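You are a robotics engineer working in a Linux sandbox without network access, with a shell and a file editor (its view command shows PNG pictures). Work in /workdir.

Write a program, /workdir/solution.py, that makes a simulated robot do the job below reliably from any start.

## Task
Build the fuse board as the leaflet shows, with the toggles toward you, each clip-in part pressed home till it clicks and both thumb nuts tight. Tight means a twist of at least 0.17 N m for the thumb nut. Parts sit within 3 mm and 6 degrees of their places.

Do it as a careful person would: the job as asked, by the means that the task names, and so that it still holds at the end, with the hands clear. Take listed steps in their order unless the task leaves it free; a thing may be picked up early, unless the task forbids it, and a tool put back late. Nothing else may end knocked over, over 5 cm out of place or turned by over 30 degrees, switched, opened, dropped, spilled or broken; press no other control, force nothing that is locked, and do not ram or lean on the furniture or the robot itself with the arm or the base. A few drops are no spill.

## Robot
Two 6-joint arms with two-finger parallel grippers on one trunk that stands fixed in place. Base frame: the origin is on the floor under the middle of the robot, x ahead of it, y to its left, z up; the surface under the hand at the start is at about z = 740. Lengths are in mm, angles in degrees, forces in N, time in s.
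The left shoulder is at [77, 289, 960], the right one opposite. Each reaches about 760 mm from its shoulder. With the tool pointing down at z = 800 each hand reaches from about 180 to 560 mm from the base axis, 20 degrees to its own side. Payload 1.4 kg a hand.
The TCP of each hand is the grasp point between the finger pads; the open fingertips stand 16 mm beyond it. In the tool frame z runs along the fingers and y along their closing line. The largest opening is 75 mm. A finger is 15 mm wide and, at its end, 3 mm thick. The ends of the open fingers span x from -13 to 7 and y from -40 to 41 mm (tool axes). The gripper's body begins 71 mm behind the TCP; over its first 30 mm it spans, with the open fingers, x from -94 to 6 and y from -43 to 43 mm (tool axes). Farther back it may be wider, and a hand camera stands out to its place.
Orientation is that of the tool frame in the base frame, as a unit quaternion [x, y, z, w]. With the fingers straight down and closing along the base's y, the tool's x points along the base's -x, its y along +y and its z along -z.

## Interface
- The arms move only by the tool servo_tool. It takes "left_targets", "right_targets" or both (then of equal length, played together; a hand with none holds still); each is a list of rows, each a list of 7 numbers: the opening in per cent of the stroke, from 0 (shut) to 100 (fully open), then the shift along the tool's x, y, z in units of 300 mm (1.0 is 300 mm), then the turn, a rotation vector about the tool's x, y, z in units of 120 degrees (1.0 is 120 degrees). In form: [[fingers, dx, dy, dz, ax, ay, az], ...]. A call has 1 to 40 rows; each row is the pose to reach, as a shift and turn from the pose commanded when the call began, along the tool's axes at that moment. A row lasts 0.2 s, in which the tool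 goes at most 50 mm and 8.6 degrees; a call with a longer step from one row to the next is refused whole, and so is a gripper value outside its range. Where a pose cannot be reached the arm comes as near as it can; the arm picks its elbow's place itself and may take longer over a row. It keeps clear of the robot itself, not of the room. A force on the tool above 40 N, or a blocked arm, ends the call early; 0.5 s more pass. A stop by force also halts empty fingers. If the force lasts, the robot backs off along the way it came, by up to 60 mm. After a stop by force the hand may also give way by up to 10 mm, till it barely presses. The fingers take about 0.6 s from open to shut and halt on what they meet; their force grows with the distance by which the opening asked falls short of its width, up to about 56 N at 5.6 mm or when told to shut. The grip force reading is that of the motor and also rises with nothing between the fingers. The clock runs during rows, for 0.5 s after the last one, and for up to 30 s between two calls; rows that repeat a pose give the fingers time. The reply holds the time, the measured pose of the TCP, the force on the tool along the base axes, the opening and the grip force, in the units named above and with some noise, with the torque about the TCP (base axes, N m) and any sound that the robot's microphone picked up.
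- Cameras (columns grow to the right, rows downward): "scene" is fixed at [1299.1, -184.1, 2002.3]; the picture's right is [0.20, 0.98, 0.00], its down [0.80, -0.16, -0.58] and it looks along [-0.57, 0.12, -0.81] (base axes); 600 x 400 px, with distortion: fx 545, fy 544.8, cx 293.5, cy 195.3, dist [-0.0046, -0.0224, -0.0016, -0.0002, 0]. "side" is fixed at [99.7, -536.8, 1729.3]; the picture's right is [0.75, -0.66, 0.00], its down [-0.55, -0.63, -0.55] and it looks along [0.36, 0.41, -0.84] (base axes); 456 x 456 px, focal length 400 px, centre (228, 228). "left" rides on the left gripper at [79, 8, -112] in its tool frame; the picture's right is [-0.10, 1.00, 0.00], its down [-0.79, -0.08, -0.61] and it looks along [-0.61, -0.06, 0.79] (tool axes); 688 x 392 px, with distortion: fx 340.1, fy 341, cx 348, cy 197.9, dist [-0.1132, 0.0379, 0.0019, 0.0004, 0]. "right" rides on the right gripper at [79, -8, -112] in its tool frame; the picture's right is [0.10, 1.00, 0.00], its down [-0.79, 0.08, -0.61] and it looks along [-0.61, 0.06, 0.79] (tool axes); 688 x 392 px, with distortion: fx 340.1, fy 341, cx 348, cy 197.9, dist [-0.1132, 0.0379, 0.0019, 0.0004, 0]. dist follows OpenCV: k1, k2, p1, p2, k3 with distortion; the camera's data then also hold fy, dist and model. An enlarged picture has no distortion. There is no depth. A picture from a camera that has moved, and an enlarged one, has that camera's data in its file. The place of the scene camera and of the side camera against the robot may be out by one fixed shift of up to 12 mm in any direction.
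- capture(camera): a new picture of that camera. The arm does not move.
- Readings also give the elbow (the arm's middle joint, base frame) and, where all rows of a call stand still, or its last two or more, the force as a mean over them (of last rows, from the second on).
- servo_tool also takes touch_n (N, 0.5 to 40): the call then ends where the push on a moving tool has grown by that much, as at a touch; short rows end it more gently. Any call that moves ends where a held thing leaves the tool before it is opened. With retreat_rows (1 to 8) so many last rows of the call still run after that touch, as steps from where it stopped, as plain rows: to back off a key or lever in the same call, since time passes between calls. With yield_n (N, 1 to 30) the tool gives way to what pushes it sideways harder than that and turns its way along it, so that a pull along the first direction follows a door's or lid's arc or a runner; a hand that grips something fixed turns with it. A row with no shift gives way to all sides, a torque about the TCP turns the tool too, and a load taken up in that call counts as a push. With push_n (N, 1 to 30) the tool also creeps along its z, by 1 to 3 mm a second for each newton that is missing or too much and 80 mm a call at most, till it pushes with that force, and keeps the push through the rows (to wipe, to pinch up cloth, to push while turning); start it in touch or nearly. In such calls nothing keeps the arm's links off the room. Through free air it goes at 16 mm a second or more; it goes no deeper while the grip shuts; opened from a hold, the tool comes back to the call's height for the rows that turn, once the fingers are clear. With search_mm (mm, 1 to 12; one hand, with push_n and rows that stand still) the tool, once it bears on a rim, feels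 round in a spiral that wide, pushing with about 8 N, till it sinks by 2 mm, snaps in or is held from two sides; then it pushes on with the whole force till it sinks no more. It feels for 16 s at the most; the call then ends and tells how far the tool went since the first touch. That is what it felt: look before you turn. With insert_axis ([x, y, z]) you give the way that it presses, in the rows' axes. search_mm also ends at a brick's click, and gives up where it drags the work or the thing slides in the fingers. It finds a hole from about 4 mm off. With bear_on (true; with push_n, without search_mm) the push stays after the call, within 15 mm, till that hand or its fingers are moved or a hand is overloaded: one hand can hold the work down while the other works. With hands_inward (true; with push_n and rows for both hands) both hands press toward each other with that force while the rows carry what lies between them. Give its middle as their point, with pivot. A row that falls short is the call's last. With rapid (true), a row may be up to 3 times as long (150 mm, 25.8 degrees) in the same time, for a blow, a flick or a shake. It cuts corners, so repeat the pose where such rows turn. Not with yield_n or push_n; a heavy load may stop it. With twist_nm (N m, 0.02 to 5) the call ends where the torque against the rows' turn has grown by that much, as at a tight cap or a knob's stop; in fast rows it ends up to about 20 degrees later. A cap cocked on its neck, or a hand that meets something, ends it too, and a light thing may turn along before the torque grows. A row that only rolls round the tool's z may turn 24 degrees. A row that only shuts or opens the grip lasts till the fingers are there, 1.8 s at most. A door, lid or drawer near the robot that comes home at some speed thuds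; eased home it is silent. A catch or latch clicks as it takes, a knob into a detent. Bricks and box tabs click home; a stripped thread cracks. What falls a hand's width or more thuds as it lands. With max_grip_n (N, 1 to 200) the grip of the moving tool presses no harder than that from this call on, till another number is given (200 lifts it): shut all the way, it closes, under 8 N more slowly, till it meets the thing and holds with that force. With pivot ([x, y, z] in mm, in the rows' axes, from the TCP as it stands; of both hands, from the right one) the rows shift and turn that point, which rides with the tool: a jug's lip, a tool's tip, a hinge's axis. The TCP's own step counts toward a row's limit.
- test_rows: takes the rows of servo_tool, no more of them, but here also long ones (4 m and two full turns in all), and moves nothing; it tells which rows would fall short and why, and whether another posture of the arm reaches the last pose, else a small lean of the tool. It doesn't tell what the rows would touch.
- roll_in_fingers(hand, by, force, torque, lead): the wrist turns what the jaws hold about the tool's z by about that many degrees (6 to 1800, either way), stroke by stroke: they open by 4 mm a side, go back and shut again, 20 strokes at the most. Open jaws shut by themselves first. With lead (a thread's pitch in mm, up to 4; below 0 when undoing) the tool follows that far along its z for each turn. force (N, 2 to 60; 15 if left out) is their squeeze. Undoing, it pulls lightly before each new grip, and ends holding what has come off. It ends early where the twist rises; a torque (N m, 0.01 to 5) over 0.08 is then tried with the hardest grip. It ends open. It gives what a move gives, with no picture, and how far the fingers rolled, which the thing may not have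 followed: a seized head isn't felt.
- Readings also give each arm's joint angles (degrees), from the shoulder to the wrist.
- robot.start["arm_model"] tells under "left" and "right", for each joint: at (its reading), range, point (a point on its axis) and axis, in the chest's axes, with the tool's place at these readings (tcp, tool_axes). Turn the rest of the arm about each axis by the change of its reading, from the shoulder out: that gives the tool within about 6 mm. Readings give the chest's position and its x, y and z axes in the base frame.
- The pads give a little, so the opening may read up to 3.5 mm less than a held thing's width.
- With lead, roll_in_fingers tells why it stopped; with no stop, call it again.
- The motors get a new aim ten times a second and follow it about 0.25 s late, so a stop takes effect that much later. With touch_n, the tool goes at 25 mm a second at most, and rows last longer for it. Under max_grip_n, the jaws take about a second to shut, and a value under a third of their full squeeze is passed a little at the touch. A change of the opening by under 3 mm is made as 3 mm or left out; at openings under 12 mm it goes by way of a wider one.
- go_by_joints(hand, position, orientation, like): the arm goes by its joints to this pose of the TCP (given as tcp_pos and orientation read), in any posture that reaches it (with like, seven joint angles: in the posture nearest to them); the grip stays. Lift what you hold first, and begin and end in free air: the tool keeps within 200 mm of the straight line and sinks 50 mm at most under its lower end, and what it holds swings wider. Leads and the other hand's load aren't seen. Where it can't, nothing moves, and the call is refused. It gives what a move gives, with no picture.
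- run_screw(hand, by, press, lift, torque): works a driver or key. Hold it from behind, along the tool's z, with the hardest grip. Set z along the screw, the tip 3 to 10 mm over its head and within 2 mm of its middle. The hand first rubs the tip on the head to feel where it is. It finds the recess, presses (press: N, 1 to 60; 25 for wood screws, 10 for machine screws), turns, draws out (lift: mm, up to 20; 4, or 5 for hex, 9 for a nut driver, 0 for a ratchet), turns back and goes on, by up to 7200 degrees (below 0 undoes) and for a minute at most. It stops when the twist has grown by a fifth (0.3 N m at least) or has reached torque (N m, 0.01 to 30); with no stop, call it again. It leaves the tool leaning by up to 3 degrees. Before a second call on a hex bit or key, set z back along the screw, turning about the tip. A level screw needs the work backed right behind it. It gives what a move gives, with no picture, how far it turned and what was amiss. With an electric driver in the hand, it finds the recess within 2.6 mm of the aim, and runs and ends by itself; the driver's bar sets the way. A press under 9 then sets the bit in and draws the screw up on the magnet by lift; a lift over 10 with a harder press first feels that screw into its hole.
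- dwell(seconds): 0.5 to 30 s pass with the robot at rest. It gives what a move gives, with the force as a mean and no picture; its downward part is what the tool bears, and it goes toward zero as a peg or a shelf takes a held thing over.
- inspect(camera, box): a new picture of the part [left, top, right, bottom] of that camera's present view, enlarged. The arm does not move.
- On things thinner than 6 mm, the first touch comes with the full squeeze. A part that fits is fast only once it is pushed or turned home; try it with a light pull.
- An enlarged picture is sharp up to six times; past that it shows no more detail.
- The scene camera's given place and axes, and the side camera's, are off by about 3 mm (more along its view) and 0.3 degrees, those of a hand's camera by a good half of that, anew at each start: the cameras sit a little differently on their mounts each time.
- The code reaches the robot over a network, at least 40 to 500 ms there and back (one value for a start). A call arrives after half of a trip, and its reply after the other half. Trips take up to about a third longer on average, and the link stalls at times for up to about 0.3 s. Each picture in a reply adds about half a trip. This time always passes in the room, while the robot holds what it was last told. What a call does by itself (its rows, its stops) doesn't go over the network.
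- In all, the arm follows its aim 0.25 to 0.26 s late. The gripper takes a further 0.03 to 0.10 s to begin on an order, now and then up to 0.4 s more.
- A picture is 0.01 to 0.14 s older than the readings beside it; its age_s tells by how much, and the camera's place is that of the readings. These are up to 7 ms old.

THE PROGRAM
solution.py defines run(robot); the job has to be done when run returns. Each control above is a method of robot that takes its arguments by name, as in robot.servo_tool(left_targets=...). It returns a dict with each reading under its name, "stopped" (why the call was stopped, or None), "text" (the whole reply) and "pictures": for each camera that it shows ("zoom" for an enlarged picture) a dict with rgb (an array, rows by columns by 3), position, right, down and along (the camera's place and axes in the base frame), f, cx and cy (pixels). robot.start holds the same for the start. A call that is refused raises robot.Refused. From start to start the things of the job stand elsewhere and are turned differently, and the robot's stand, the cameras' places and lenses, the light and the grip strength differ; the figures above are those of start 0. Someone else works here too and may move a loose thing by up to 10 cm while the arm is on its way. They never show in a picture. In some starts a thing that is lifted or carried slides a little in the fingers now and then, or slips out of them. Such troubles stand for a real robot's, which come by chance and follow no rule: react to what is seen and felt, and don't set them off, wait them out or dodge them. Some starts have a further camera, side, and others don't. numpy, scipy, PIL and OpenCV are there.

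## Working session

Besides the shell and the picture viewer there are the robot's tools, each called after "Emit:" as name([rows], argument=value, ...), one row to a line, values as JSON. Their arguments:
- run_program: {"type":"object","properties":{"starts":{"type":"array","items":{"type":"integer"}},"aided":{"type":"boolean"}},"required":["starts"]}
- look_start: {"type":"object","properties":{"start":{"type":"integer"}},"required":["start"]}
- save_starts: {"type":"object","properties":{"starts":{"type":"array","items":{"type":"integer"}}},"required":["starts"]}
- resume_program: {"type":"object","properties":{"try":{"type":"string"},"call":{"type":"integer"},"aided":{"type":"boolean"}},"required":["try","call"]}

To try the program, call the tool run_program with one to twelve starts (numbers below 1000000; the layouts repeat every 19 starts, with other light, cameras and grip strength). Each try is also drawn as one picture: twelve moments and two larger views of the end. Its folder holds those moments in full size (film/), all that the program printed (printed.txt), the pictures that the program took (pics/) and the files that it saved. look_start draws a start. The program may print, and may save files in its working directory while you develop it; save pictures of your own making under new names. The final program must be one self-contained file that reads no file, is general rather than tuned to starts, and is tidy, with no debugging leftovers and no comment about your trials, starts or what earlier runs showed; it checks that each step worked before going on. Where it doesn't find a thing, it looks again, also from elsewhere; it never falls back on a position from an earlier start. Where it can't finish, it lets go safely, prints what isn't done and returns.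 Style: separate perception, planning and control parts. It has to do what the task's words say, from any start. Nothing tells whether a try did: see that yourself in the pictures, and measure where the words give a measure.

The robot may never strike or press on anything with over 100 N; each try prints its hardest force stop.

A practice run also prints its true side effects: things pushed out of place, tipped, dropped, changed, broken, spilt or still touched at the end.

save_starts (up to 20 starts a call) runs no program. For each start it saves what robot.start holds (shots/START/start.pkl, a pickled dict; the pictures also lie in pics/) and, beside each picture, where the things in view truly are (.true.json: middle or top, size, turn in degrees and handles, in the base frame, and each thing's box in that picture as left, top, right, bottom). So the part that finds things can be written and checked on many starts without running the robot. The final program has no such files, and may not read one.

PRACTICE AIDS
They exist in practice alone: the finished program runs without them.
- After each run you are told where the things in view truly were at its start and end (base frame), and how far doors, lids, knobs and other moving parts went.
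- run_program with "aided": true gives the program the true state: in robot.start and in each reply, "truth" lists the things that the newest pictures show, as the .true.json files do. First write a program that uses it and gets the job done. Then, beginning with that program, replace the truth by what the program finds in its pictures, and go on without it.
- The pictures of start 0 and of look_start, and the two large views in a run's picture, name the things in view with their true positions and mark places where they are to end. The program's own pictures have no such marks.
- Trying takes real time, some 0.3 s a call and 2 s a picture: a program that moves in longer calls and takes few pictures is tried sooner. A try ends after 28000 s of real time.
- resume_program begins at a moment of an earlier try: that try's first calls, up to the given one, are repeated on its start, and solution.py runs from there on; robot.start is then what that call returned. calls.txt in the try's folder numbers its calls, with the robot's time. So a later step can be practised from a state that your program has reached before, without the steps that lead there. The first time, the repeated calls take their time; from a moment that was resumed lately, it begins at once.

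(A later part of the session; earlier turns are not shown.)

```bash
cd /workdir; cat src/80_job.py src/75_eyes.py
```

```text
# ======================================================================================
# The scene: what is known about the things on the table, and how it is kept true
# ======================================================================================

# Bearing from the shoulder, distance from it, height, yaw and lean of a hand that looks over its half of the table.
LOOKOUTS = ((25, 250, 1040, 0, 8), (-5, 260, 1080, 0, 14), (-35, 280, 1080, 0, 14),
            (-10, 330, 960, 70, -10), (10, 330, 960, -70, -10), (-20, 400, 1030, 30, 14), (22, 400, 1010, 0, 16))
GOOD_FIT, HELD_FIT = .38, .3
HOLD_SPREAD = np.array([1, .5, 1, 1.2, 2.5, 1.2])


@dataclass(eq=False)
class Part:
    kind: Kind
    frame: np.ndarray
    seated: bool = False
    fast: bool = True           # false of a nut that is on its stud but not yet tight

    @property
    def middle(self):
        return apply(self.frame, self.kind.shape.middle)

    def seat(self, frame):
        self.frame, self.seated, self.fast = frame, True, self.kind is not NUT


class Scene:
    def __init__(self, robot):
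        self.calibration = Calibration(pose(rot_z(-90), (500, 0, TABLE)))
        self.arms = [Arm(robot, name, self.calibration) for name in SIDES]
        for arm, other in zip(self.arms, self.arms[::-1]):
            arm.keep_out = boxed(other.model.body(other.home, STROKE), 30)
        self.cameras = Cameras(robot, self.arms)
        self.leaflet = self.board @ shift(0, 170, 0)
        self.parts, self.calibrated = [], False

    @property
    def board(self):
        return self.calibration.board

    @property
    def area(self):
        """The part of the bench round the board where things can lie."""
        return self.board[:2, 3:] + [[-300, 400], [-600, 600]]

    @property
    def holder(self):
        return next((arm for arm in self.arms if arm.held), None)

    def other(self, arm):
        return self.arms[arm is self.arms[0]]

    def placed(self, without):
        for arm in self.arms:
            if arm.held:
                arm.held.frame = arm.tool @ inverse(arm.hold)
        return [part for part in self.parts if part not in without]

    def loose(self, kind=None):
        return [part for part in self.parts if not part.seated and kind in (None, part.kind)]

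    def obstacles(self, *without):
        return ([(BOARD_HULL, self.board), (LEAFLET.hull, self.leaflet), (TRUNK, np.eye(4))]
                + [(part.kind.hull, part.frame) for part in self.placed(without)])

    def scenery(self, *without):
        return [(BOARD, self.board), (LEAFLET.shape, self.leaflet)] + [(part.kind.shape, part.frame) for part in self.placed(without)]

    def route(self, arm, posture, opening=None):
        load = arm.held and apply(inverse(arm.hold), arm.held.kind.skin)
        *links, hand = self.other(arm).body()
        obstacles = self.obstacles(arm.held) + boxed(links, 15) + [hand]
        arm.model.base = arm.model.usual_base
        arm.follow(plan_route(arm, arm.joints, posture, max(arm.width, opening or 0), obstacles, load), opening=opening)

    def park(self, arm):
        if np.abs(arm.joints - arm.home).max() > 8:
            self.route(arm, arm.home)

    def travel(self, arm, posture, opening=None):
        """Go to a posture, once the other arm is out of the way if its hand is empty."""
        if not self.other(arm).held:
            self.park(self.other(arm))
        self.route(arm, posture, opening)

    def sight_board(self, arm, view, doubt):
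        """Fit the board in a hand's picture and let that improve the calibration."""
        first = not self.calibration.sightings
        guesses = [shift(x, y, 0) @ self.board for x in (-40, 0, 40) for y in range(-160, 161, 40)] if first else [self.board]
        spread = doubt * np.array([9, 9, 9, 2.5, 2.5, 2.5])
        fit = max((fit_pose([view], BOARD, guess, spread, pivot=view.frame) for guess in guesses), key=lambda fit: fit.score * min(fit.points, 300))
        fit = fit_pose([view], BOARD, fit.frame, (3, 3, 3, 1, 1, 1), pivot=fit.frame, count=600)
        if fit.score < .4 or fit.points < 150:
            return False
        if first:
            self.calibration.restart(pose(self.board[:3, :3], (*fit.frame[:2, 3], TABLE)))
        self.calibration.add(arm.side, arm.motors, arm.slack, view.frame, fit)
        self.leaflet = self.board @ shift(0, 170, 0)
        return True

    def calibrate(self):
        """Find the board, and learn from it where the arms and all the cameras truly are."""
        for arm in self.arms:
            arm.anchor()
        for arm in self.arms:
            eyes, seen = [], 0
            while seen < 6 and len(eyes) < 12:
                target = self.board[:3, 3] + 20 * Z
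                self.travel(arm, plan_viewpoint(arm, target, max(220, 340 - 30 * seen), self.obstacles(), eyes))
                view = self.cameras.take(arm.name)
                eyes.append(view.frame[:3, 3])
                seen += self.sight_board(arm, view, max(.25, 1 / (1 + seen)))
            if seen < 3:
                raise Trouble(f'the {arm.name} camera does not find the board')
        stops, corners = self.lookouts(), apply(self.board, BOARD.corners)
        for name in list(self.cameras.fixed):
            self.travel(*stops[self.clearest(name, corners, stops)])
            view = self.cameras.take(name, corners)
            fit = fit_pose([view], BOARD, self.board, (8, 8, 8, .3, .3, .3), pivot=view.frame)
            if fit.score > GOOD_FIT:
                self.cameras.corrections[name] = self.board @ inverse(fit.frame)
            else:
                self.cameras.fixed.remove(name)
        self.calibrated = True

    def lookouts(self):
        """Arms, each with a posture in which it looks over the table or rests."""
        stops = []
        for arm in self.arms:
            for bearing, distance, height, yaw, lean in LOOKOUTS:
                place = (60, 300 * arm.side, height) + rot_z(bearing * arm.side) @ X * distance
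                posture = arm.model.solve(pose(pointing_down((bearing + yaw) * arm.side, lean), place))
                if arm.model.margins(posture).min() > 1:
                    stops.append((arm, posture))
        return stops

    def clearest(self, name, points, stops):
        """The index of the stop at which the arms hide the fewest of some points from a fixed camera."""
        wide = self.cameras.wide[name]
        bodies = [arm.model.body(posture, STROKE) + self.other(arm).model.body(self.other(arm).home, STROKE) for arm, posture in stops]
        return np.argmin([np.isfinite(wide.trace(body, wide.project(points))[0]).sum() for body in bodies])

    def overview(self):
        """Pictures of the whole table from both hands, and of each tile of it from the fixed cameras."""
        stops, views = self.lookouts(), []
        tile = np.array(list(itertools.product(np.linspace(-170, 170, 7), np.linspace(-230, 230, 9), (0, 70))))
        tiles = [(name, self.board[:3, 3] + (x, y, 0) + tile) for name in self.cameras.fixed for x in (-115, 175) for y in (-400, 0, 400)]
        moments = [self.clearest(name, points, stops) for name, points in tiles]
        for index, (arm, posture) in enumerate(stops):
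            self.travel(arm, posture)
            views.append(self.cameras.take(arm.name))
            views += [self.cameras.take(name, points, 6) for (name, points), moment in zip(tiles, moments) if moment == index]
        return views

    def look_round(self, spot, earlier=(), lean=0):
        """Three pictures of whatever lies at a spot, from sides that differ from each other and from those of earlier ones."""
        arm, views = self.arms[int(spot[1] < 0)], []
        fixed = [(BOARD_HULL, self.board)] + [(part.kind.hull, part.frame) for part in self.parts if part.seated]
        target = np.r_[spot[:2], Relief(fixed, spot[:2, None] + [-9, 9], 3).at(spot) + 15]
        for _ in range(3):
            eyes = [view.frame[:3, 3] for view in (*earlier, *views)]
            self.travel(arm, plan_viewpoint(arm, target, 270 - 2 * lean, self.obstacles(), eyes, lean))
            views.append(self.cameras.take(arm.name))
        return views

    def take_stock(self):
        """Look over the whole table for the parts that are not yet fitted, and more closely wherever something is in doubt."""
        views, seated = self.overview(), [part for part in self.parts if part.seated]
        known = [(BOARD_HULL, self.board), (TRUNK, np.eye(4))] + [(part.kind.hull, part.frame) for part in seated]
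        self.cameras.rebalance(views, known)
        self.leaflet = find_leaflet(Survey(views, known).best_views(LEAFLET.shape, self.board @ shift(0, 225, 0), 5), self.board)
        wanted, looked_at = [kind for kind, _ in ASSEMBLY], []
        for part in seated:
            wanted.remove(part.kind)
        for last in (False, False, True):
            survey = Survey(views, known + [(LEAFLET.hull, self.leaflet)])
            found = survey.find_all(wanted, self.area)
            self.parts = seated + [Part(kind, frame) for kind, frame, _ in found]
            spots = [frame[:3, 3] for _, frame, score in found if score < SURE_MATCH] + survey.strange_spots(self.area)[:2 * (len(wanted) - len(found))]
            count = len(views)
            for spot in spots * (not last):
                if all(norm((spot - other)[:2]) > 110 for other in looked_at):
                    looked_at.append(spot)
                    views += self.look_round(spot)
            if len(views) == count:
                break
        for kind, _, _ in found:
            wanted.remove(kind)
        for kind in wanted:
            self.hunt(Part(kind, None), views, self.area)

    def hunt(self, part, views, area, seen_closely=None):
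        """Look for a missing part in some pictures, and again from near the best match unless that is sure. Returns whether it is found."""
        score, frame = Hunt(part.kind, views, self.scenery(), area).find()
        if score > LEAST_FIND / 2:
            spot = apply(frame, part.kind.shape.middle)
            if score < SURE_FIND or seen_closely is None or norm((spot - seen_closely)[:2]) > 100:
                score, frame = Hunt(part.kind, views + self.look_round(spot, views), self.scenery(), area).find()
        if score > LEAST_FIND:
            part.frame = frame
            self.parts.append(part)
            if part.kind is NUT:
                self.examine(part)
        return score > LEAST_FIND

    def examine(self, nut):
        """See which way up a nut is, which only shows from low down, and whether it is on a stud."""
        views, middle = self.look_round(nut.middle, lean=36), shift(NUT.shape.middle)
        fits = [fit_pose(views, NUT.shape, guess, (2, 2, .5, .3, .3, 2), self.scenery(nut))
                for guess in (nut.frame, nut.frame @ middle @ pose(rot_x(180)) @ inverse(middle))]
        nut.frame = max(fits, key=lambda fit: fit.score).frame
        for seat in (self.board @ shift(*place, HOOD_TOP) for place in STUDS):
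            x, y, z = apply(inverse(seat), nut.frame[:3, 3])
            if np.hypot(x, y) < 4 and z < THREAD_LENGTH + 2.5 and nut.frame[2, 2] > .95:
                nut.seat(seat)

    def search(self, part):
        """Find a part anew: round its last place, or else anywhere on the table."""
        spot = np.r_[part.middle[:2], TABLE + 15]
        self.parts = [other for other in self.parts if other is not part]
        views = self.look_round(spot) + [self.cameras.take(name, cube_round(spot, 280), 6) for name in self.cameras.fixed]
        near = np.clip(spot[:2, None] + [-330, 330], *self.area.T[..., None])
        if not self.hunt(part, views, near, spot) and not self.hunt(part, self.overview(), self.area):
            raise Stuck(f'the {part.kind.name} is nowhere to be seen')

    def match(self, view, part, frame, spread, pivot=None):
        """Fit a part to a picture; the score tells how well both edges and colour agree."""
        others = self.scenery(part)
        fit = fit_pose([view], part.kind.shape, frame, spread, others, pivot)
        fit.score *= min(1, fit.points / 40) * min(1, .4 + key_share(view, part.kind, fit.frame, others))
        return fit

    def relocate(self, part, view):
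        """Bring a loose part's pose up to date from a close picture, if that shows its place. Returns whether it is about where it was."""
        kind, middle, guesses = part.kind, shift(part.middle), [part.frame]
        if not kind.round:
            guesses += [middle @ pose(rot_z(180)) @ inverse(middle) @ part.frame, part.frame @ pose(rot_z(180))]
        guesses = [guess for index, guess in enumerate(guesses) if all(distance_between(kind, guess, other) > 1 for other in guesses[:index])]
        for doubt in (4, 12):
            spread = (doubt, doubt, 1.5, .4, .4, .01 if kind.round and abs(part.frame[2, 2]) > .98 else 2 + doubt)
            fits = [self.match(view, part, guess, spread) for guess in guesses]
            if fits[0].points < 20:
                return True
            guess, best = max(zip(guesses, fits), key=lambda pair: pair[1].score + .1 * (pair[1] is fits[0]))
            if best.score > GOOD_FIT:
                near, far = (weigh_fits(kind.shape, guess, middle, np.diag(np.square((leeway, leeway, 1, .2, .2, 20))), [(view, best)],
                                        110 / kind.shape.radius) for leeway in (3, 20))
                stayed = distance_between(kind, near, part.frame) < 9
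                part.frame = near if stayed else far
                return stayed
        raise Lost(part, 'is not where it was')

    def refit_held(self, arm, views):
        """Measure how a part sits in the fingers. A picture only tells where it is across the line of sight."""
        part, pads = arm.held, arm.tool @ shift(0, 0, 8)
        frame = arm.tool @ inverse(arm.hold)
        slide = unit(pads[2, :3] * (1, 0, 1))
        for doubt, needed in ((1, HELD_FIT), (3, GOOD_FIT)):
            spread = HOLD_SPREAD * (doubt, 1, doubt, 1, .25 if part.kind.round else doubt, 1)
            fits = [self.match(view, part, frame, spread * (2.5, 2, 2.5, 1, 1.5, 1), pads) for view in views]
            if max(fit.score for fit in fits[:None if part.kind.large else 1]) > needed:
                break
        else:
            raise Trouble(f'the {part.kind.name} does not sit in the fingers as it should')
        good = [(view, fit) for view, fit in zip(views, fits) if fit.score > HELD_FIT]
        seen = weigh_fits(part.kind.shape, frame, pads, doubt_matrix(spread, 1.5 * doubt * slide), good,
                          150 / part.kind.shape.radius if len(views) > 1 else 20)
        before, after = (apply(place, part.kind.hull.corners) for place in (frame, seen))
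        across = norm(np.cross(after - before, unit(before - views[0].frame[:3, 3]))).mean()
        part.frame = seen if len(views) > 1 or across > .6 else frame       # the hand's own picture repeats its small errors
        arm.hold = inverse(part.frame) @ arm.tool

    def register(self, arm):
        """Set an arm's model right for the place at hand by its picture of the board. Returns the picture."""
        view = self.cameras.take(arm.name)
        built = Shape(BOARD.solids + [solid.moved(inverse(self.board) @ part.frame) for part in self.parts
                                      if part.seated for solid in part.kind.shape.solids])
        loose = [(part.kind.shape, part.frame) for part in self.placed(()) if not part.seated]
        fit = fit_pose([view], built, self.board, (1.2, 1.2, 1.2, .25, .25, .25), loose, view.frame, 1200)
        if fit.score > .3:
            arm.model.base = self.board @ inverse(fit.frame) @ arm.model.base
            arm.sighted(view, False)
        return view

    def measure(self, parts):
        """Look at the board from both sides. Returns how far each of some fitted parts is from its place, in mm and degrees."""
        views, misses = [], []
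        for arm in self.arms:
            self.travel(arm, plan_viewpoint(arm, self.board[:3, 3] + HOOD_TOP * Z, 280, self.obstacles(), lean=24))
            views.append(self.register(arm))
        for part in parts:
            fit = fit_pose(views, part.kind.shape, part.frame, (2, 2, 2, 1, 1, .01 if part.kind.round else 1), self.scenery(part))
            misses.append(norm(untwist(inverse(part.frame) @ fit.frame).reshape(2, 3)))
        return misses


# ======================================================================================
# Control: the cameras
# ======================================================================================

TABLE_SPOTS = np.array([(x, y, TABLE) for x in np.linspace(240, 700, 20) for y in np.linspace(-480, 480, 41)])


class Cameras:
    """Takes pictures and gives each its true pose, its colour balance and what of the robot hides its sight."""

    def __init__(self, robot, arms):
        self.robot, self.arms = robot, {arm.name: arm for arm in arms}
        self.wide = {name: View(picture) for name, picture in robot.start['pictures'].items()}
        self.fixed = [name for name in self.wide if name not in self.arms]
        self.corrections = {name: np.eye(4) for name in self.fixed}
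        self.balances = {name: wood_balance(view.colours(TABLE_SPOTS)) for name, view in self.wide.items()}

    def take(self, name, points=None, closest=4):
        """A picture, enlarged round some points if they are given."""
        wide, arm = self.wide[name], self.arms.get(name)
        if arm:
            wide.frame = arm.camera
        box = None if points is None else wide.box_round(points, closest)
        if box is None or box[2] - box[0] > .85 * wide.size[0]:
            view = View(self.robot.capture(camera=name)['pictures'][name])
        else:
            view = View(self.robot.inspect(camera=name, box=box)['pictures']['zoom'])
        view.camera, view.balance = name, self.balances[name]
        if arm:
            arm.sighted(view)
        else:
            view.frame = self.corrections[name] @ view.frame
        view.blockers += [thing for other in self.arms.values() if other is not arm for thing in other.body()]
        return view

    def rebalance(self, views, known):
        """Set each camera's colour balance by the table top in its pictures."""
        for name in {view.camera for view in views}:
            own = [view for view in views if view.camera == name]
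            colours = np.vstack([view.colours(TABLE_SPOTS[Swatch(view, known).at(TABLE_SPOTS) != UNSEEN]) for view in own])
            self.balances[name][:] = wood_balance(colours)
        View.gradients.cache_clear()
```

```bash
cd /workdir; cat src/90_hands.py
```

```text
# ======================================================================================
# Control: taking, passing, setting down and seating parts
# ======================================================================================

class Handler:
    def __init__(self, scene):
        self.scene, self.cameras = scene, scene.cameras

    def look_at_held(self, arm, from_afar=False):
        if abs(arm.width - arm.held_width) > 4.5:
            raise arm.loss()
        corners = apply(arm.tool @ inverse(arm.hold), arm.held.kind.hull.corners)
        views = [self.cameras.take(arm.name, corners, 2.5)]
        views += [self.cameras.take(name, corners, 6) for name in self.cameras.fixed if from_afar or arm.held.kind.large]
        self.scene.refit_held(arm, views)

    @staticmethod
    def reach(arm, hover, goal, tolerance):
        """Go straight from a pose in the clear to a goal. Small steps go astray, so after a miss the whole way is gone again."""
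        arm.settle(hover, 12 * unit(hover[:3, 3] - goal[:3, 3]), 1.5, 2)
        for allowed in tolerance * np.array([1, 1.15, 1.4, 2.5]):
            arm.move(goal, 40)
            if norm(arm.tool[:3, 3] - goal[:3, 3]) < allowed:
                return
            arm.move(shift(min(1, 25 / norm(hover[:3, 3] - goal[:3, 3])) * (hover - goal)[:3, 3]) @ goal, 50, free=False)
        raise Trouble(f'the {arm.name} hand does not get to the part')

    def close_on(self, arm, part, hold, width):
        arm.grip(0, part.kind.squeeze)
        if abs(arm.width + 1 - width) > 4:
            raise Trouble(f'the fingers did not close on the {part.kind.name} as they should')
        miss = untwist(inverse(part.frame @ hold) @ arm.tool)
        arm.held, arm.hold, arm.held_width, arm.mishaps = part, hold @ twist(miss * (1, 0, 1, 0, 1, 0)), arm.width, 0

    def let_go(self, arm, seat=None):
        """Open the fingers and draw them back, leaving the part where it is or in a seat. Returns the part."""
        part, opening = arm.held, min(STROKE, arm.width + 1 + 2 * FINGER_GAP)
        arm.anchor()
        part.frame, arm.held = arm.tool @ inverse(arm.hold), None
        if seat is not None:
            part.seat(self.scene.board @ seat)
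        arm.grip(opening)
        self.withdraw(arm)
        return part

    def lower_and_let_go(self, arm):
        """Put the held part down on whatever is under it. Returns the part."""
        part, depths = arm.held, np.arange(0, 400, 3)
        skins = apply(arm.tool @ inverse(arm.hold), part.kind.skin) - np.multiply.outer(depths, Z)[:, None]
        room = np.minimum(gaps(skins, self.scene.obstacles(part), 3), skins[..., 2] - TABLE).min(1)
        with contextlib.suppress(Trouble):
            arm.move(shift(-depths[np.argmax(room < 1)] * Z) @ arm.tool, SLOW, free=False)
        return self.let_go(arm) if arm.held else part

    def withdraw(self, arm):
        """Draw an empty hand back into the clear."""
        if arm.opening == 0:
            arm.grip(min(STROKE, max(arm.width + 1 + 2 * FINGER_GAP, 24)))
        obstacles = self.scene.obstacles() + self.scene.other(arm).body()
        if clearances(arm, arm.joints[None], [arm.width], obstacles, 20)[0] < 15:
            arm.move(plan_approach(arm, arm.tool, arm.width, obstacles), 50, free=False)

    def lift(self, arm):
        load = apply(inverse(arm.hold), arm.held.kind.skin)
        arm.move(plan_approach(arm, arm.tool, arm.width, self.scene.obstacles(arm.held), Z[None], load), 50, free=False)

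    def approach(self, part, move, opening):
        """Go near a part and look at it. Returns a pose in the clear and the tool's pose at the part."""
        scene, arm, hold = self.scene, move.arm, move.grip.tools
        part.frame = move.start
        arm.anchor()
        hover = plan_approach(arm, part.frame @ hold, opening, scene.obstacles())
        scene.travel(arm, arm.posture(hover), opening)
        if not scene.relocate(part, self.cameras.take(arm.name)):
            raise Trouble(f'the {part.kind.name} lies otherwise than was thought')
        part.frame = min(part.frame @ part.kind.twins, key=lambda frame: norm(untwist(inverse(move.start) @ frame)))
        return shift(hover[:3, 3] - (move.start @ hold)[:3, 3]) @ part.frame @ hold, part.frame @ hold

    def take(self, part, move):
        arm = move.arm
        self.reach(arm, *self.approach(part, move, min(STROKE, move.grip.widths + 2 * FINGER_GAP)), 2)
        try:
            self.close_on(arm, part, move.grip.tools, move.grip.widths)
        except Trouble:
            raise Lost(part, 'was not between the fingers') from None
        self.lift(arm)
        self.look_at_held(arm)

    def drag(self, part, move):
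        arm, slide = move.arm, move.goal[:3, 3] - move.start[:3, 3]
        hover, touch = self.approach(part, move, 0)
        self.reach(arm, hover, shift(5 * Z) @ touch, 2.5)
        for share, speed in ((0, SLOW), (.5, 40), (1, 40)):
            tool = shift(share * slide) @ touch
            push = arm.lean(-5 * Z + 3 * unit(share * slide), apply(tool, FINGERTIP * Z), arm.posture(tool))
            arm.move(tool, speed, free=False, push=push)
        part.frame = shift((arm.tool - touch)[:3, 3] * (1, 1, 0)) @ part.frame
        arm.anchor()
        arm.move(shift(25 * Z) @ arm.tool, 50, free=False)
        self.withdraw(arm)
        self.scene.search(part)
        if norm((part.middle - apply(move.start, part.kind.shape.middle))[:2]) < 10:
            raise Trouble(f'the {part.kind.name} did not follow the fingers')

    def hover_over(self, arm, frame):
        """Carry the held part to a place straight above a pose. Returns the height."""
        load = apply(inverse(arm.hold), arm.held.kind.skin)
        hover = plan_approach(arm, frame @ arm.hold, arm.width, self.scene.obstacles(arm.held), Z[None], load)
        self.scene.travel(arm, arm.posture(hover))
        return hover[2, 3] - (frame @ arm.hold)[2, 3]

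    def set_down(self, arm, frame):
        height = self.hover_over(arm, frame)
        if arm.mishaps < 2:
            self.look_at_held(arm)
        arm.settle(shift(height * Z) @ frame @ arm.hold, 12 * Z, 1.5)
        arm.move(shift(8 * Z) @ frame @ arm.hold, 50)
        arm.move(shift(-2 * Z) @ frame @ arm.hold, SLOW, free=False)
        part = self.let_go(arm)
        part.frame = part.kind.settled(frame)
        self.scene.relocate(part, self.cameras.take(arm.name))
        if part.kind is NUT and arm.mishaps > 1:
            self.scene.examine(part)

    def hand_over(self, giver, frame, grip):
        scene, taker, part = self.scene, self.scene.other(giver), giver.held
        scene.travel(giver, giver.posture(frame @ giver.hold))
        self.look_at_held(giver)
        opening = min(STROKE, grip.widths + 2 * FINGER_GAP)
        scene.travel(taker, taker.posture(giver.tool @ inverse(giver.hold) @ grip.tools @ DRAWN_BACK), opening)
        frame = giver.tool @ inverse(giver.hold)
        fit = scene.match(self.cameras.take(taker.name), part, frame, (3, 3, 3, 1.5, 1.5, 1.5))
        part.frame = fit.frame if fit.score > HELD_FIT else frame
        goal = part.frame @ grip.tools
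        self.reach(taker, goal @ DRAWN_BACK, goal, 2)
        self.close_on(taker, part, grip.tools, grip.widths)
        giver.held = None
        giver.grip(min(STROKE, giver.width + 1 + 2 * FINGER_GAP))
        giver.anchor()
        giver.move(giver.tool @ DRAWN_BACK, 50, free=False)
        scene.park(giver)
        taker.anchor()
        self.look_at_held(taker)

    def line_up(self, arm, frame, tolerance, from_afar=False):
        """Hold a part still at a pose over the board, as checked by the cameras."""
        corners = arm.held.kind.hull.corners
        for attempt in range(6):
            self.scene.register(arm)
            self.look_at_held(arm, from_afar and not attempt)
            misses = apply(arm.held.frame, corners) - apply(frame, corners)
            if norm(misses * (1, 1, .5)).max() < tolerance * (1 + attempt / 6):
                return
            arm.settle(frame @ arm.hold, 12 * Z, 1, 2)
        raise Trouble(f'the {arm.held.kind.name} cannot be held still over its seat')

    def enter(self, arm, seat):
        """Bring the held part into its seat, as far as it goes without force."""
        scene, part = self.scene, arm.held
        place, turn = scene.board @ shift(seat[:3, 3]), pose(seat[:3, :3])
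        for share in (1, .6, .3):
            way = plan_entry(arm, ways_in(part.kind, seat, share), place, turn @ arm.hold, scene.obstacles(part))
            if way:
                break
        else:
            raise Trouble(f'the {part.kind.name} cannot be brought to its seat with this grip')
        first = place @ way[0][0] @ turn
        height = self.hover_over(arm, first)
        self.line_up(arm, shift(height * Z) @ first, 3.5, from_afar=True)
        arm.move(first @ arm.hold, 40)
        self.line_up(arm, first, 2.2)
        for step, force in way[1:]:
            arm.move(place @ step @ turn @ arm.hold, SLOW, free=False, push=arm.lean(place[:3, :3] @ force, place[:3, 3]))
        return place[:3, :3] @ (way[-1][1] * (.5, .5, 0))

    def raise_grip(self, arm, frame):
        """Where the fingers would keep a part from going home, take it again a little higher."""
        tools = pose(place=np.outer(np.arange(7), Z)) @ frame @ arm.hold
        room = clearances(arm, arm.model.solve(tools), [arm.width], self.scene.obstacles(arm.held), 2.5)
        if room[0] < min(1.2, room[-1] - 1):
            part, width = arm.held, arm.width + 1
            arm.anchor()
            arm.held = None
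            arm.grip(width + 7)
            arm.move(shift(Z) @ tools[room.argmax()], SLOW, free=False)
            part.frame = shift(Z) @ frame
            self.close_on(arm, part, inverse(frame) @ tools[room.argmax()], width)

    def clip_in(self, arm, seat):
        scene, part, clicks = self.scene, arm.held, arm.clicks
        try:
            aside = self.enter(arm, seat)
            if arm.clicks <= clicks:
                self.raise_grip(arm, scene.board @ seat)
                arm.press((scene.board @ seat)[:3, 3], aside, clicks)
        except Trouble:
            if arm.clicks <= clicks:
                raise
            arm.held = part
        if arm.clicks <= clicks:
            self.lift(arm)
            raise Trouble(f'the {part.kind.name} did not click')
        self.let_go(arm, seat)

    def lay_on(self, arm, seat):
        """Put the hood over the rail's parts and the studs."""
        scene, part = self.scene, arm.held
        self.enter(arm, seat)
        arm.anchor()
        if apply(inverse(scene.board @ seat) @ arm.tool @ inverse(arm.hold), part.kind.hull.corners[:4])[:, 2].mean() > 2.5:
            self.lift(arm)
            raise Trouble(f'the {part.kind.name} did not go down')
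        self.let_go(arm, seat)

    def start_nut(self, arm, seat):
        """Set the held nut on its stud, give it one stroke, and try it with a light pull."""
        scene, part = self.scene, arm.held
        stroke = plan_stroke(arm, scene.board @ seat @ shift(THREAD_LENGTH * Z), arm.hold, scene.obstacles(part))
        stroke = stroke[max(0, len(stroke) // 2 - 7):]
        above = shift(8 * Z) @ stroke[0]
        self.line_up(arm, shift(self.hover_over(arm, above) * Z) @ above, 3.5, from_afar=True)
        arm.move(above @ arm.hold, 40)
        self.line_up(arm, above, 1.4)
        arm.move(shift(-Z) @ stroke[0] @ arm.hold, SLOW, free=False)
        for piece in [stroke[:1], *np.array_split(stroke[1:], len(stroke) // 8)]:
            down = arm.lean(-3 * Z, stroke[0, :3, 3], arm.posture(piece[-1] @ arm.hold))
            arm.follow([arm.posture(frame @ arm.hold) for frame in piece], STEADY, free=False, push=down)
        arm.move(stroke[-1] @ arm.hold, SLOW, free=False, push=-2 * down)
        caught = (arm.tool @ inverse(arm.hold))[2, 3] < stroke[-1, 2, 3] + 6.5
        arm.anchor()
        if not caught:
            self.lift(arm)
            raise Trouble('the thumb nut did not catch its thread')
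        self.let_go(arm, seat)

    @staticmethod
    def take_again(arm, tools, tolerance):
        """Open the fingers round a nut, turn back to the first of some tool poses, and shut them."""
        arm.anchor()
        arm.grip(NUT_OPENING)
        nearest = np.argmin(norm(arm.model.solve(tools) - arm.joints))
        arm.follow([arm.posture(tool) for tool in tools[nearest::-1]])
        arm.settle(tools[0], 10 * Z, tolerance, 2)
        arm.grip(0, NUT.squeeze)
        if abs(arm.width - NUT_WIDTH) > 4:
            raise Trouble('the fingers did not close on the thumb nut')

    def tighten(self, arm, tools):
        """Twist a stalled nut slowly till the fingers slip, which is well before its thread would strip. Returns the greatest torque."""
        tools, torques = tools[max(0, len(tools) // 2 - 5):][:10], [0]
        self.take_again(arm, tools, 1.3)
        with contextlib.suppress(Trouble):
            for tool in tools[1:]:
                arm.follow([arm.posture(tool)], SLOW, free=False)
                torques.append(arm.torque)
        return max(torques)

    def screw_down(self, part, move):
        """Run a nut down by strokes till it stalls, and tighten it till the twist has twice been well over what is asked."""
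        scene, arm = self.scene, move.arm
        tools = shift(Z) @ plan_stroke(arm, move.goal, move.grip.tools, scene.obstacles(part)) @ move.grip.tools
        middle = tools[len(tools) // 2]
        hover = plan_approach(arm, middle, NUT_OPENING, scene.obstacles())
        arm.anchor()
        scene.travel(arm, arm.posture(hover), NUT_OPENING)
        if scene.match(scene.register(arm), part, shift(3 * Z) @ part.frame, (1, 1, 4, .5, .5, .01)).score < HELD_FIT:
            part.seated = False
            raise Lost(part, 'is not on its stud')
        self.reach(arm, hover, middle, 2)
        idle, proofs, turns = [.05], 0, 0
        while proofs < 2:
            if turns > 2 * THREAD_LENGTH / THREAD_PITCH:
                part.frame, part.seated = shift(THREAD_LENGTH * Z) @ part.frame, False
                raise Trouble('the thumb nut does not get tight')
            if not proofs:
                self.take_again(arm, tools, 3)
                turns += 5 * len(tools) / 360
                with contextlib.suppress(Trouble):
                    arm.follow([arm.posture(tool) for tool in tools[1:]], free=False, twist_nm=2 * TIGHT)
                    if arm.torque < np.median(idle) + .8 * TIGHT:
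                        idle.append(arm.torque)
                        continue
            turns += .2
            proofs += self.tighten(arm, tools) - np.clip(np.median(idle), 0, .1) > 1.5 * TIGHT
        part.fast = True
        arm.anchor()
        arm.grip(NUT_OPENING)
        self.withdraw(arm)
```

```bash
cd /workdir; cat src/95_run.py; cat runs/063_start242/printed.txt; tail -60 runs/063_start242/calls.txt | cut -c1-200
```

```text
# ======================================================================================
# The job: what to do next, and what to do when something goes wrong
# ======================================================================================

class Planner:
    """Chooses the next move for the scene as it is."""

    def __init__(self, scene):
        self.scene = scene

    def takings(self, part, obstacles):
        arms = self.scene.arms
        options = ([Options.held(arm) for arm in arms if arm.held is part]
                   or [Options.at(arm, part.kind, grips_of(part.kind), part.frame, obstacles) for arm in arms])
        return [option for option in options if len(option.frames)]

    def drag(self, part, obstacles, daring=False):
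        return cheapest(plan_drag(part.kind, part.frame, arm, obstacles, daring) for arm in self.scene.arms)

    def turning(self, part):
        return cheapest(plan_turning(arm, part.frame, self.scene.obstacles(part)) for arm in self.scene.arms)

    def aside(self, part, keep_free=()):
        obstacles = self.scene.obstacles(part)
        return plan_aside(part.kind, self.takings(part, obstacles), self.scene.area, obstacles, keep_free)

    def unblock(self, part, way):
        """A move that clears away one of the fewest neighbours that keep some way from being used on a part."""
        scene = self.scene
        blockers = sorted((other for other in scene.loose() if other is not part), key=lambda other: -norm(other.middle - part.middle))
        if not way(part, scene.obstacles(part, *blockers)):
            return None, None
        blockers = [other for other in blockers if norm(other.middle - part.middle) < 300 + part.kind.shape.radius]
        for other in list(blockers):
            if way(part, scene.obstacles(part, *(rest for rest in blockers if rest is not other))):
                blockers.remove(other)
        return next(((move, other) for other in blockers if (move := self.aside(other, [way_to(part)]))), (None, None))

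    def free(self, part):
        """A move toward having a part in the open, and the part that it is for."""
        steps = (lambda: (self.aside(part), part), lambda: self.unblock(part, self.takings),
                 lambda: (self.drag(part, self.scene.obstacles(part)), part), lambda: self.unblock(part, self.drag),
                 lambda: (self.drag(part, self.scene.obstacles(part), True), part))
        return next((plan for step in steps[:1 if self.scene.holder else None] if (plan := step())[0]), (None, None))

    def toward_seat(self, kind, seat):
        """A move toward filling a seat, and the part that it is for."""
        scene, plans = self.scene, []
        parts = [scene.holder.held] if scene.holder else scene.loose(kind)
        for part in (part for part in parts if part.kind is kind and not (scene.holder and scene.holder.mishaps > 1)):
            obstacles = scene.obstacles(part)
            takings = self.takings(part, obstacles)
            plans.append((plan_move(kind, takings, scene.arms, scene.board @ seat, scene.area, obstacles)
                          or plan_righting(kind, takings, scene.area, obstacles), part))
        return (min((plan for plan in plans if plan[0]), key=lambda plan: plan[0].cost, default=None)
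                or next((plan for part in parts if (plan := self.free(part))[0]), (None, None)))

    def shut_in(self, part):
        """Whether a part lies behind the board, where no hand will get at it once the parts before it are in."""
        x, y, _ = apply(inverse(self.scene.board), part.middle)
        last = max(index for index, (kind, _) in enumerate(ASSEMBLY) if kind is part.kind)
        built = [(kind.hull, self.scene.board @ seat) for kind, seat in ASSEMBLY[:last]]
        return abs(x) < 200 and y > 100 and all(option.grips.costs.min() > 8
                                                 for option in self.takings(part, self.scene.obstacles(*self.scene.loose()) + built))


class Job:
    def __init__(self, scene):
        self.scene, self.planner, self.hands = scene, Planner(scene), Handler(scene)

    def carry_out(self, move, part):
        if move.action == 'drag':
            return self.hands.drag(part, move)
        if move.action == 'screw down':
            return self.hands.screw_down(part, move)
        if not move.arm.held:
            self.hands.take(part, move)
        if move.action == 'set down':
            return self.hands.set_down(move.arm, move.goal)
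        if move.action == 'hand over':
            return self.hands.hand_over(move.arm, move.goal, move.second_grip)
        fit = {HOOD: self.hands.lay_on, NUT: self.hands.start_nut}.get(part.kind, self.hands.clip_in)
        return fit(move.arm, inverse(self.scene.board) @ move.goal)

    def attempt(self, move, part):
        """Carry out a move; if it fails, remember where, so that the next plan differs."""
        if move is None:
            raise Stuck('no way to move a part was found')
        try:
            self.carry_out(move, part)
        except Exception:
            move.arm.failures.append((move.goal if move.arm.held else move.start) @ move.grip.tools)
            move.arm.mishaps += 1
            raise

    def recover(self, trouble):
        """Get the hands clear, and look again for whatever is in doubt."""
        scene = self.scene
        print(f'Trying again: {trouble}.')
        for arm in scene.arms:
            if not arm.aim_known:
                arm.anchor()
            if not arm.held:
                self.hands.withdraw(arm)
        if isinstance(trouble, Stuck) and scene.holder:
            scene.search(self.hands.lower_and_let_go(scene.holder))
        elif isinstance(trouble, Stuck):
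            scene.take_stock()
        elif isinstance(trouble, Lost):
            scene.search(trouble.part)

    def pursue(self, done, step, patience):
        """Take steps till a goal is reached, getting over so many troubles at most."""
        trouble = None
        for arm in self.scene.arms:
            arm.failures = []
        for _ in range(3 * patience):
            try:
                if trouble:
                    self.recover(trouble)
                trouble = None
                if done():
                    return
                step()
            except Exception as new:
                trouble, patience = new, patience - (6 if isinstance(new, Stuck) else 1)
                if patience < 0:
                    break
        raise trouble or Trouble('it took too many moves')

    def fetch_early(self):
        """Bring out the parts that the rail's row would shut in."""
        scene = self.scene
        for part in scene.loose():
            try:
                self.pursue(lambda: not scene.holder and (part not in scene.parts or not self.planner.shut_in(part)),
                            lambda: self.attempt(*self.planner.free(scene.holder.held if scene.holder else part)), 4)
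            except Stuck:
                pass
            except Exception as trouble:
                    self.recover(trouble)

    def occupant(self, seat):
        return next((part for part in self.scene.parts if part.seated and norm((part.frame - self.scene.board @ seat)[:3, 3]) < 1), None)

    def filled(self, seat):
        part = self.occupant(seat)
        return part and part.fast

    def install(self, kind, seat):
        def step():
            nut = self.occupant(seat)
            self.attempt(*((self.planner.turning(nut), nut) if nut else self.planner.toward_seat(kind, seat)))

        self.pursue(lambda: self.filled(seat), step, 24)

    def work(self):
        scene = self.scene
        self.pursue(lambda: scene.calibrated, scene.calibrate, 2)
        self.pursue(lambda: scene.parts, scene.take_stock, 2)
        self.fetch_early()
        for kind, seat in ASSEMBLY:
            self.install(kind, seat)
        self.report([part for part in scene.parts if part.kind in (HOOD, NUT)])

    def report(self, parts):
        for part, (distance, angle) in zip(parts, self.scene.measure(parts)):
            print(f'The {part.kind.name} is seen {distance:.1f} mm and {angle:.1f} degrees from its place.')

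    def leave(self):
        """Put down whatever is held, and take both hands away from the work."""
        scene = self.scene
            self.pursue(lambda: not scene.holder, lambda: self.attempt(self.planner.aside(scene.holder.held), scene.holder.held), 4)
        for arm in scene.arms:
            for _ in range(3):
                    arm.anchor()
                    if arm.held:
                        self.hands.lower_and_let_go(arm)
                    self.hands.withdraw(arm)
                    scene.park(arm)
                    break

    def faults(self):
        """What is not as it should be."""
        faults = [f'the {kind.name} is not fitted' for kind, seat in ASSEMBLY if not self.filled(seat)]
        clipped = sum(part.seated and part.kind not in (HOOD, NUT) for part in self.scene.parts)
        return faults + ['a clip has come undone'] * (sum(arm.clicks for arm in self.scene.arms) < clipped)


def run(robot):
    job = Job(Scene(robot))
    try:
        job.work()
    except Exception as trouble:
        print(f'Stopped: {trouble}.')
    job.leave()
    faults = job.faults()
    print('Not done: ' + ', '.join(faults) + '.' if faults else 'The fuse board is built.')
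Trying again: the end stop is not where it was.
Trying again: the right arm fell short.
Trying again: the right hand does not get to the part.
Trying again: the red main switch lies otherwise than was thought.
Trying again: the red main switch has slipped from the fingers.
Trying again: no way to move a part was found.
Trying again: the right arm fell short.
Trying again: the end stop is not where it was.
Trying again: the right arm fell short.
Trying again: no way to move a part was found.
Trying again: the right arm fell short.
Trying again: no way to move a part was found.
Trying again: the right arm fell short.
Stopped: no way to move a part was found.
Not done: the end stop is not fitted, the hood is not fitted, the thumb nut is not fitted, the thumb nut is not fitted, the clear cover is not fitted.
1031 1991.1 s servo_tool
1032 1991.2 s capture
1033 1995.6 s servo_tool
1034 1997.2 s servo_tool
1035 1997.3 s capture
1036 2001.6 s servo_tool
1037 2001.8 s capture
1038 2004.7 s servo_tool
1039 2005.9 s servo_tool
1040 2006.1 s capture
1041 2008.8 s servo_tool
1042 2011.0 s servo_tool
1043 2011.2 s capture
1044 2011.4 s inspect
1045 2014.3 s servo_tool
1046 2014.4 s capture
1047 2017.4 s servo_tool
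1048 2017.5 s capture
1049 2017.7 s inspect
1050 2017.9 s inspect
1051 2018.1 s inspect
1052 2018.4 s inspect
1053 2023.1 s servo_tool
1054 2023.3 s capture
1055 2027.6 s servo_tool
1056 2029.2 s servo_tool
1057 2029.4 s capture
1058 2033.5 s servo_tool
1059 2033.6 s capture
1060 2036.7 s servo_tool
1061 2037.9 s servo_tool
1062 2038.0 s capture
1063 2046.3 s servo_tool
1064 2048.8 s servo_tool
1065 2051.1 s servo_tool
1066 2051.2 s capture
1067 2053.9 s servo_tool
1068 2054.0 s capture
1069 2057.1 s servo_tool
1070 2057.3 s capture
1071 2060.2 s servo_tool
1072 2060.3 s capture
1073 2062.8 s servo_tool
1074 2062.9 s capture
1075 2066.9 s servo_tool
1076 2067.0 s capture
1077 2072.8 s servo_tool
1078 2074.5 s servo_tool
1079 2074.6 s capture
1080 2077.7 s servo_tool
1081 2077.8 s capture
1082 2082.6 s servo_tool
1083 2082.7 s capture
1084 2095.7 s servo_tool
1085 2098.2 s servo_tool
1086 2100.6 s servo_tool
1087 2101.4 s go_by_joints
1088 2102.3 s go_by_joints
1089 2103.2 s go_by_joints
1090 2106.2 s servo_tool
```

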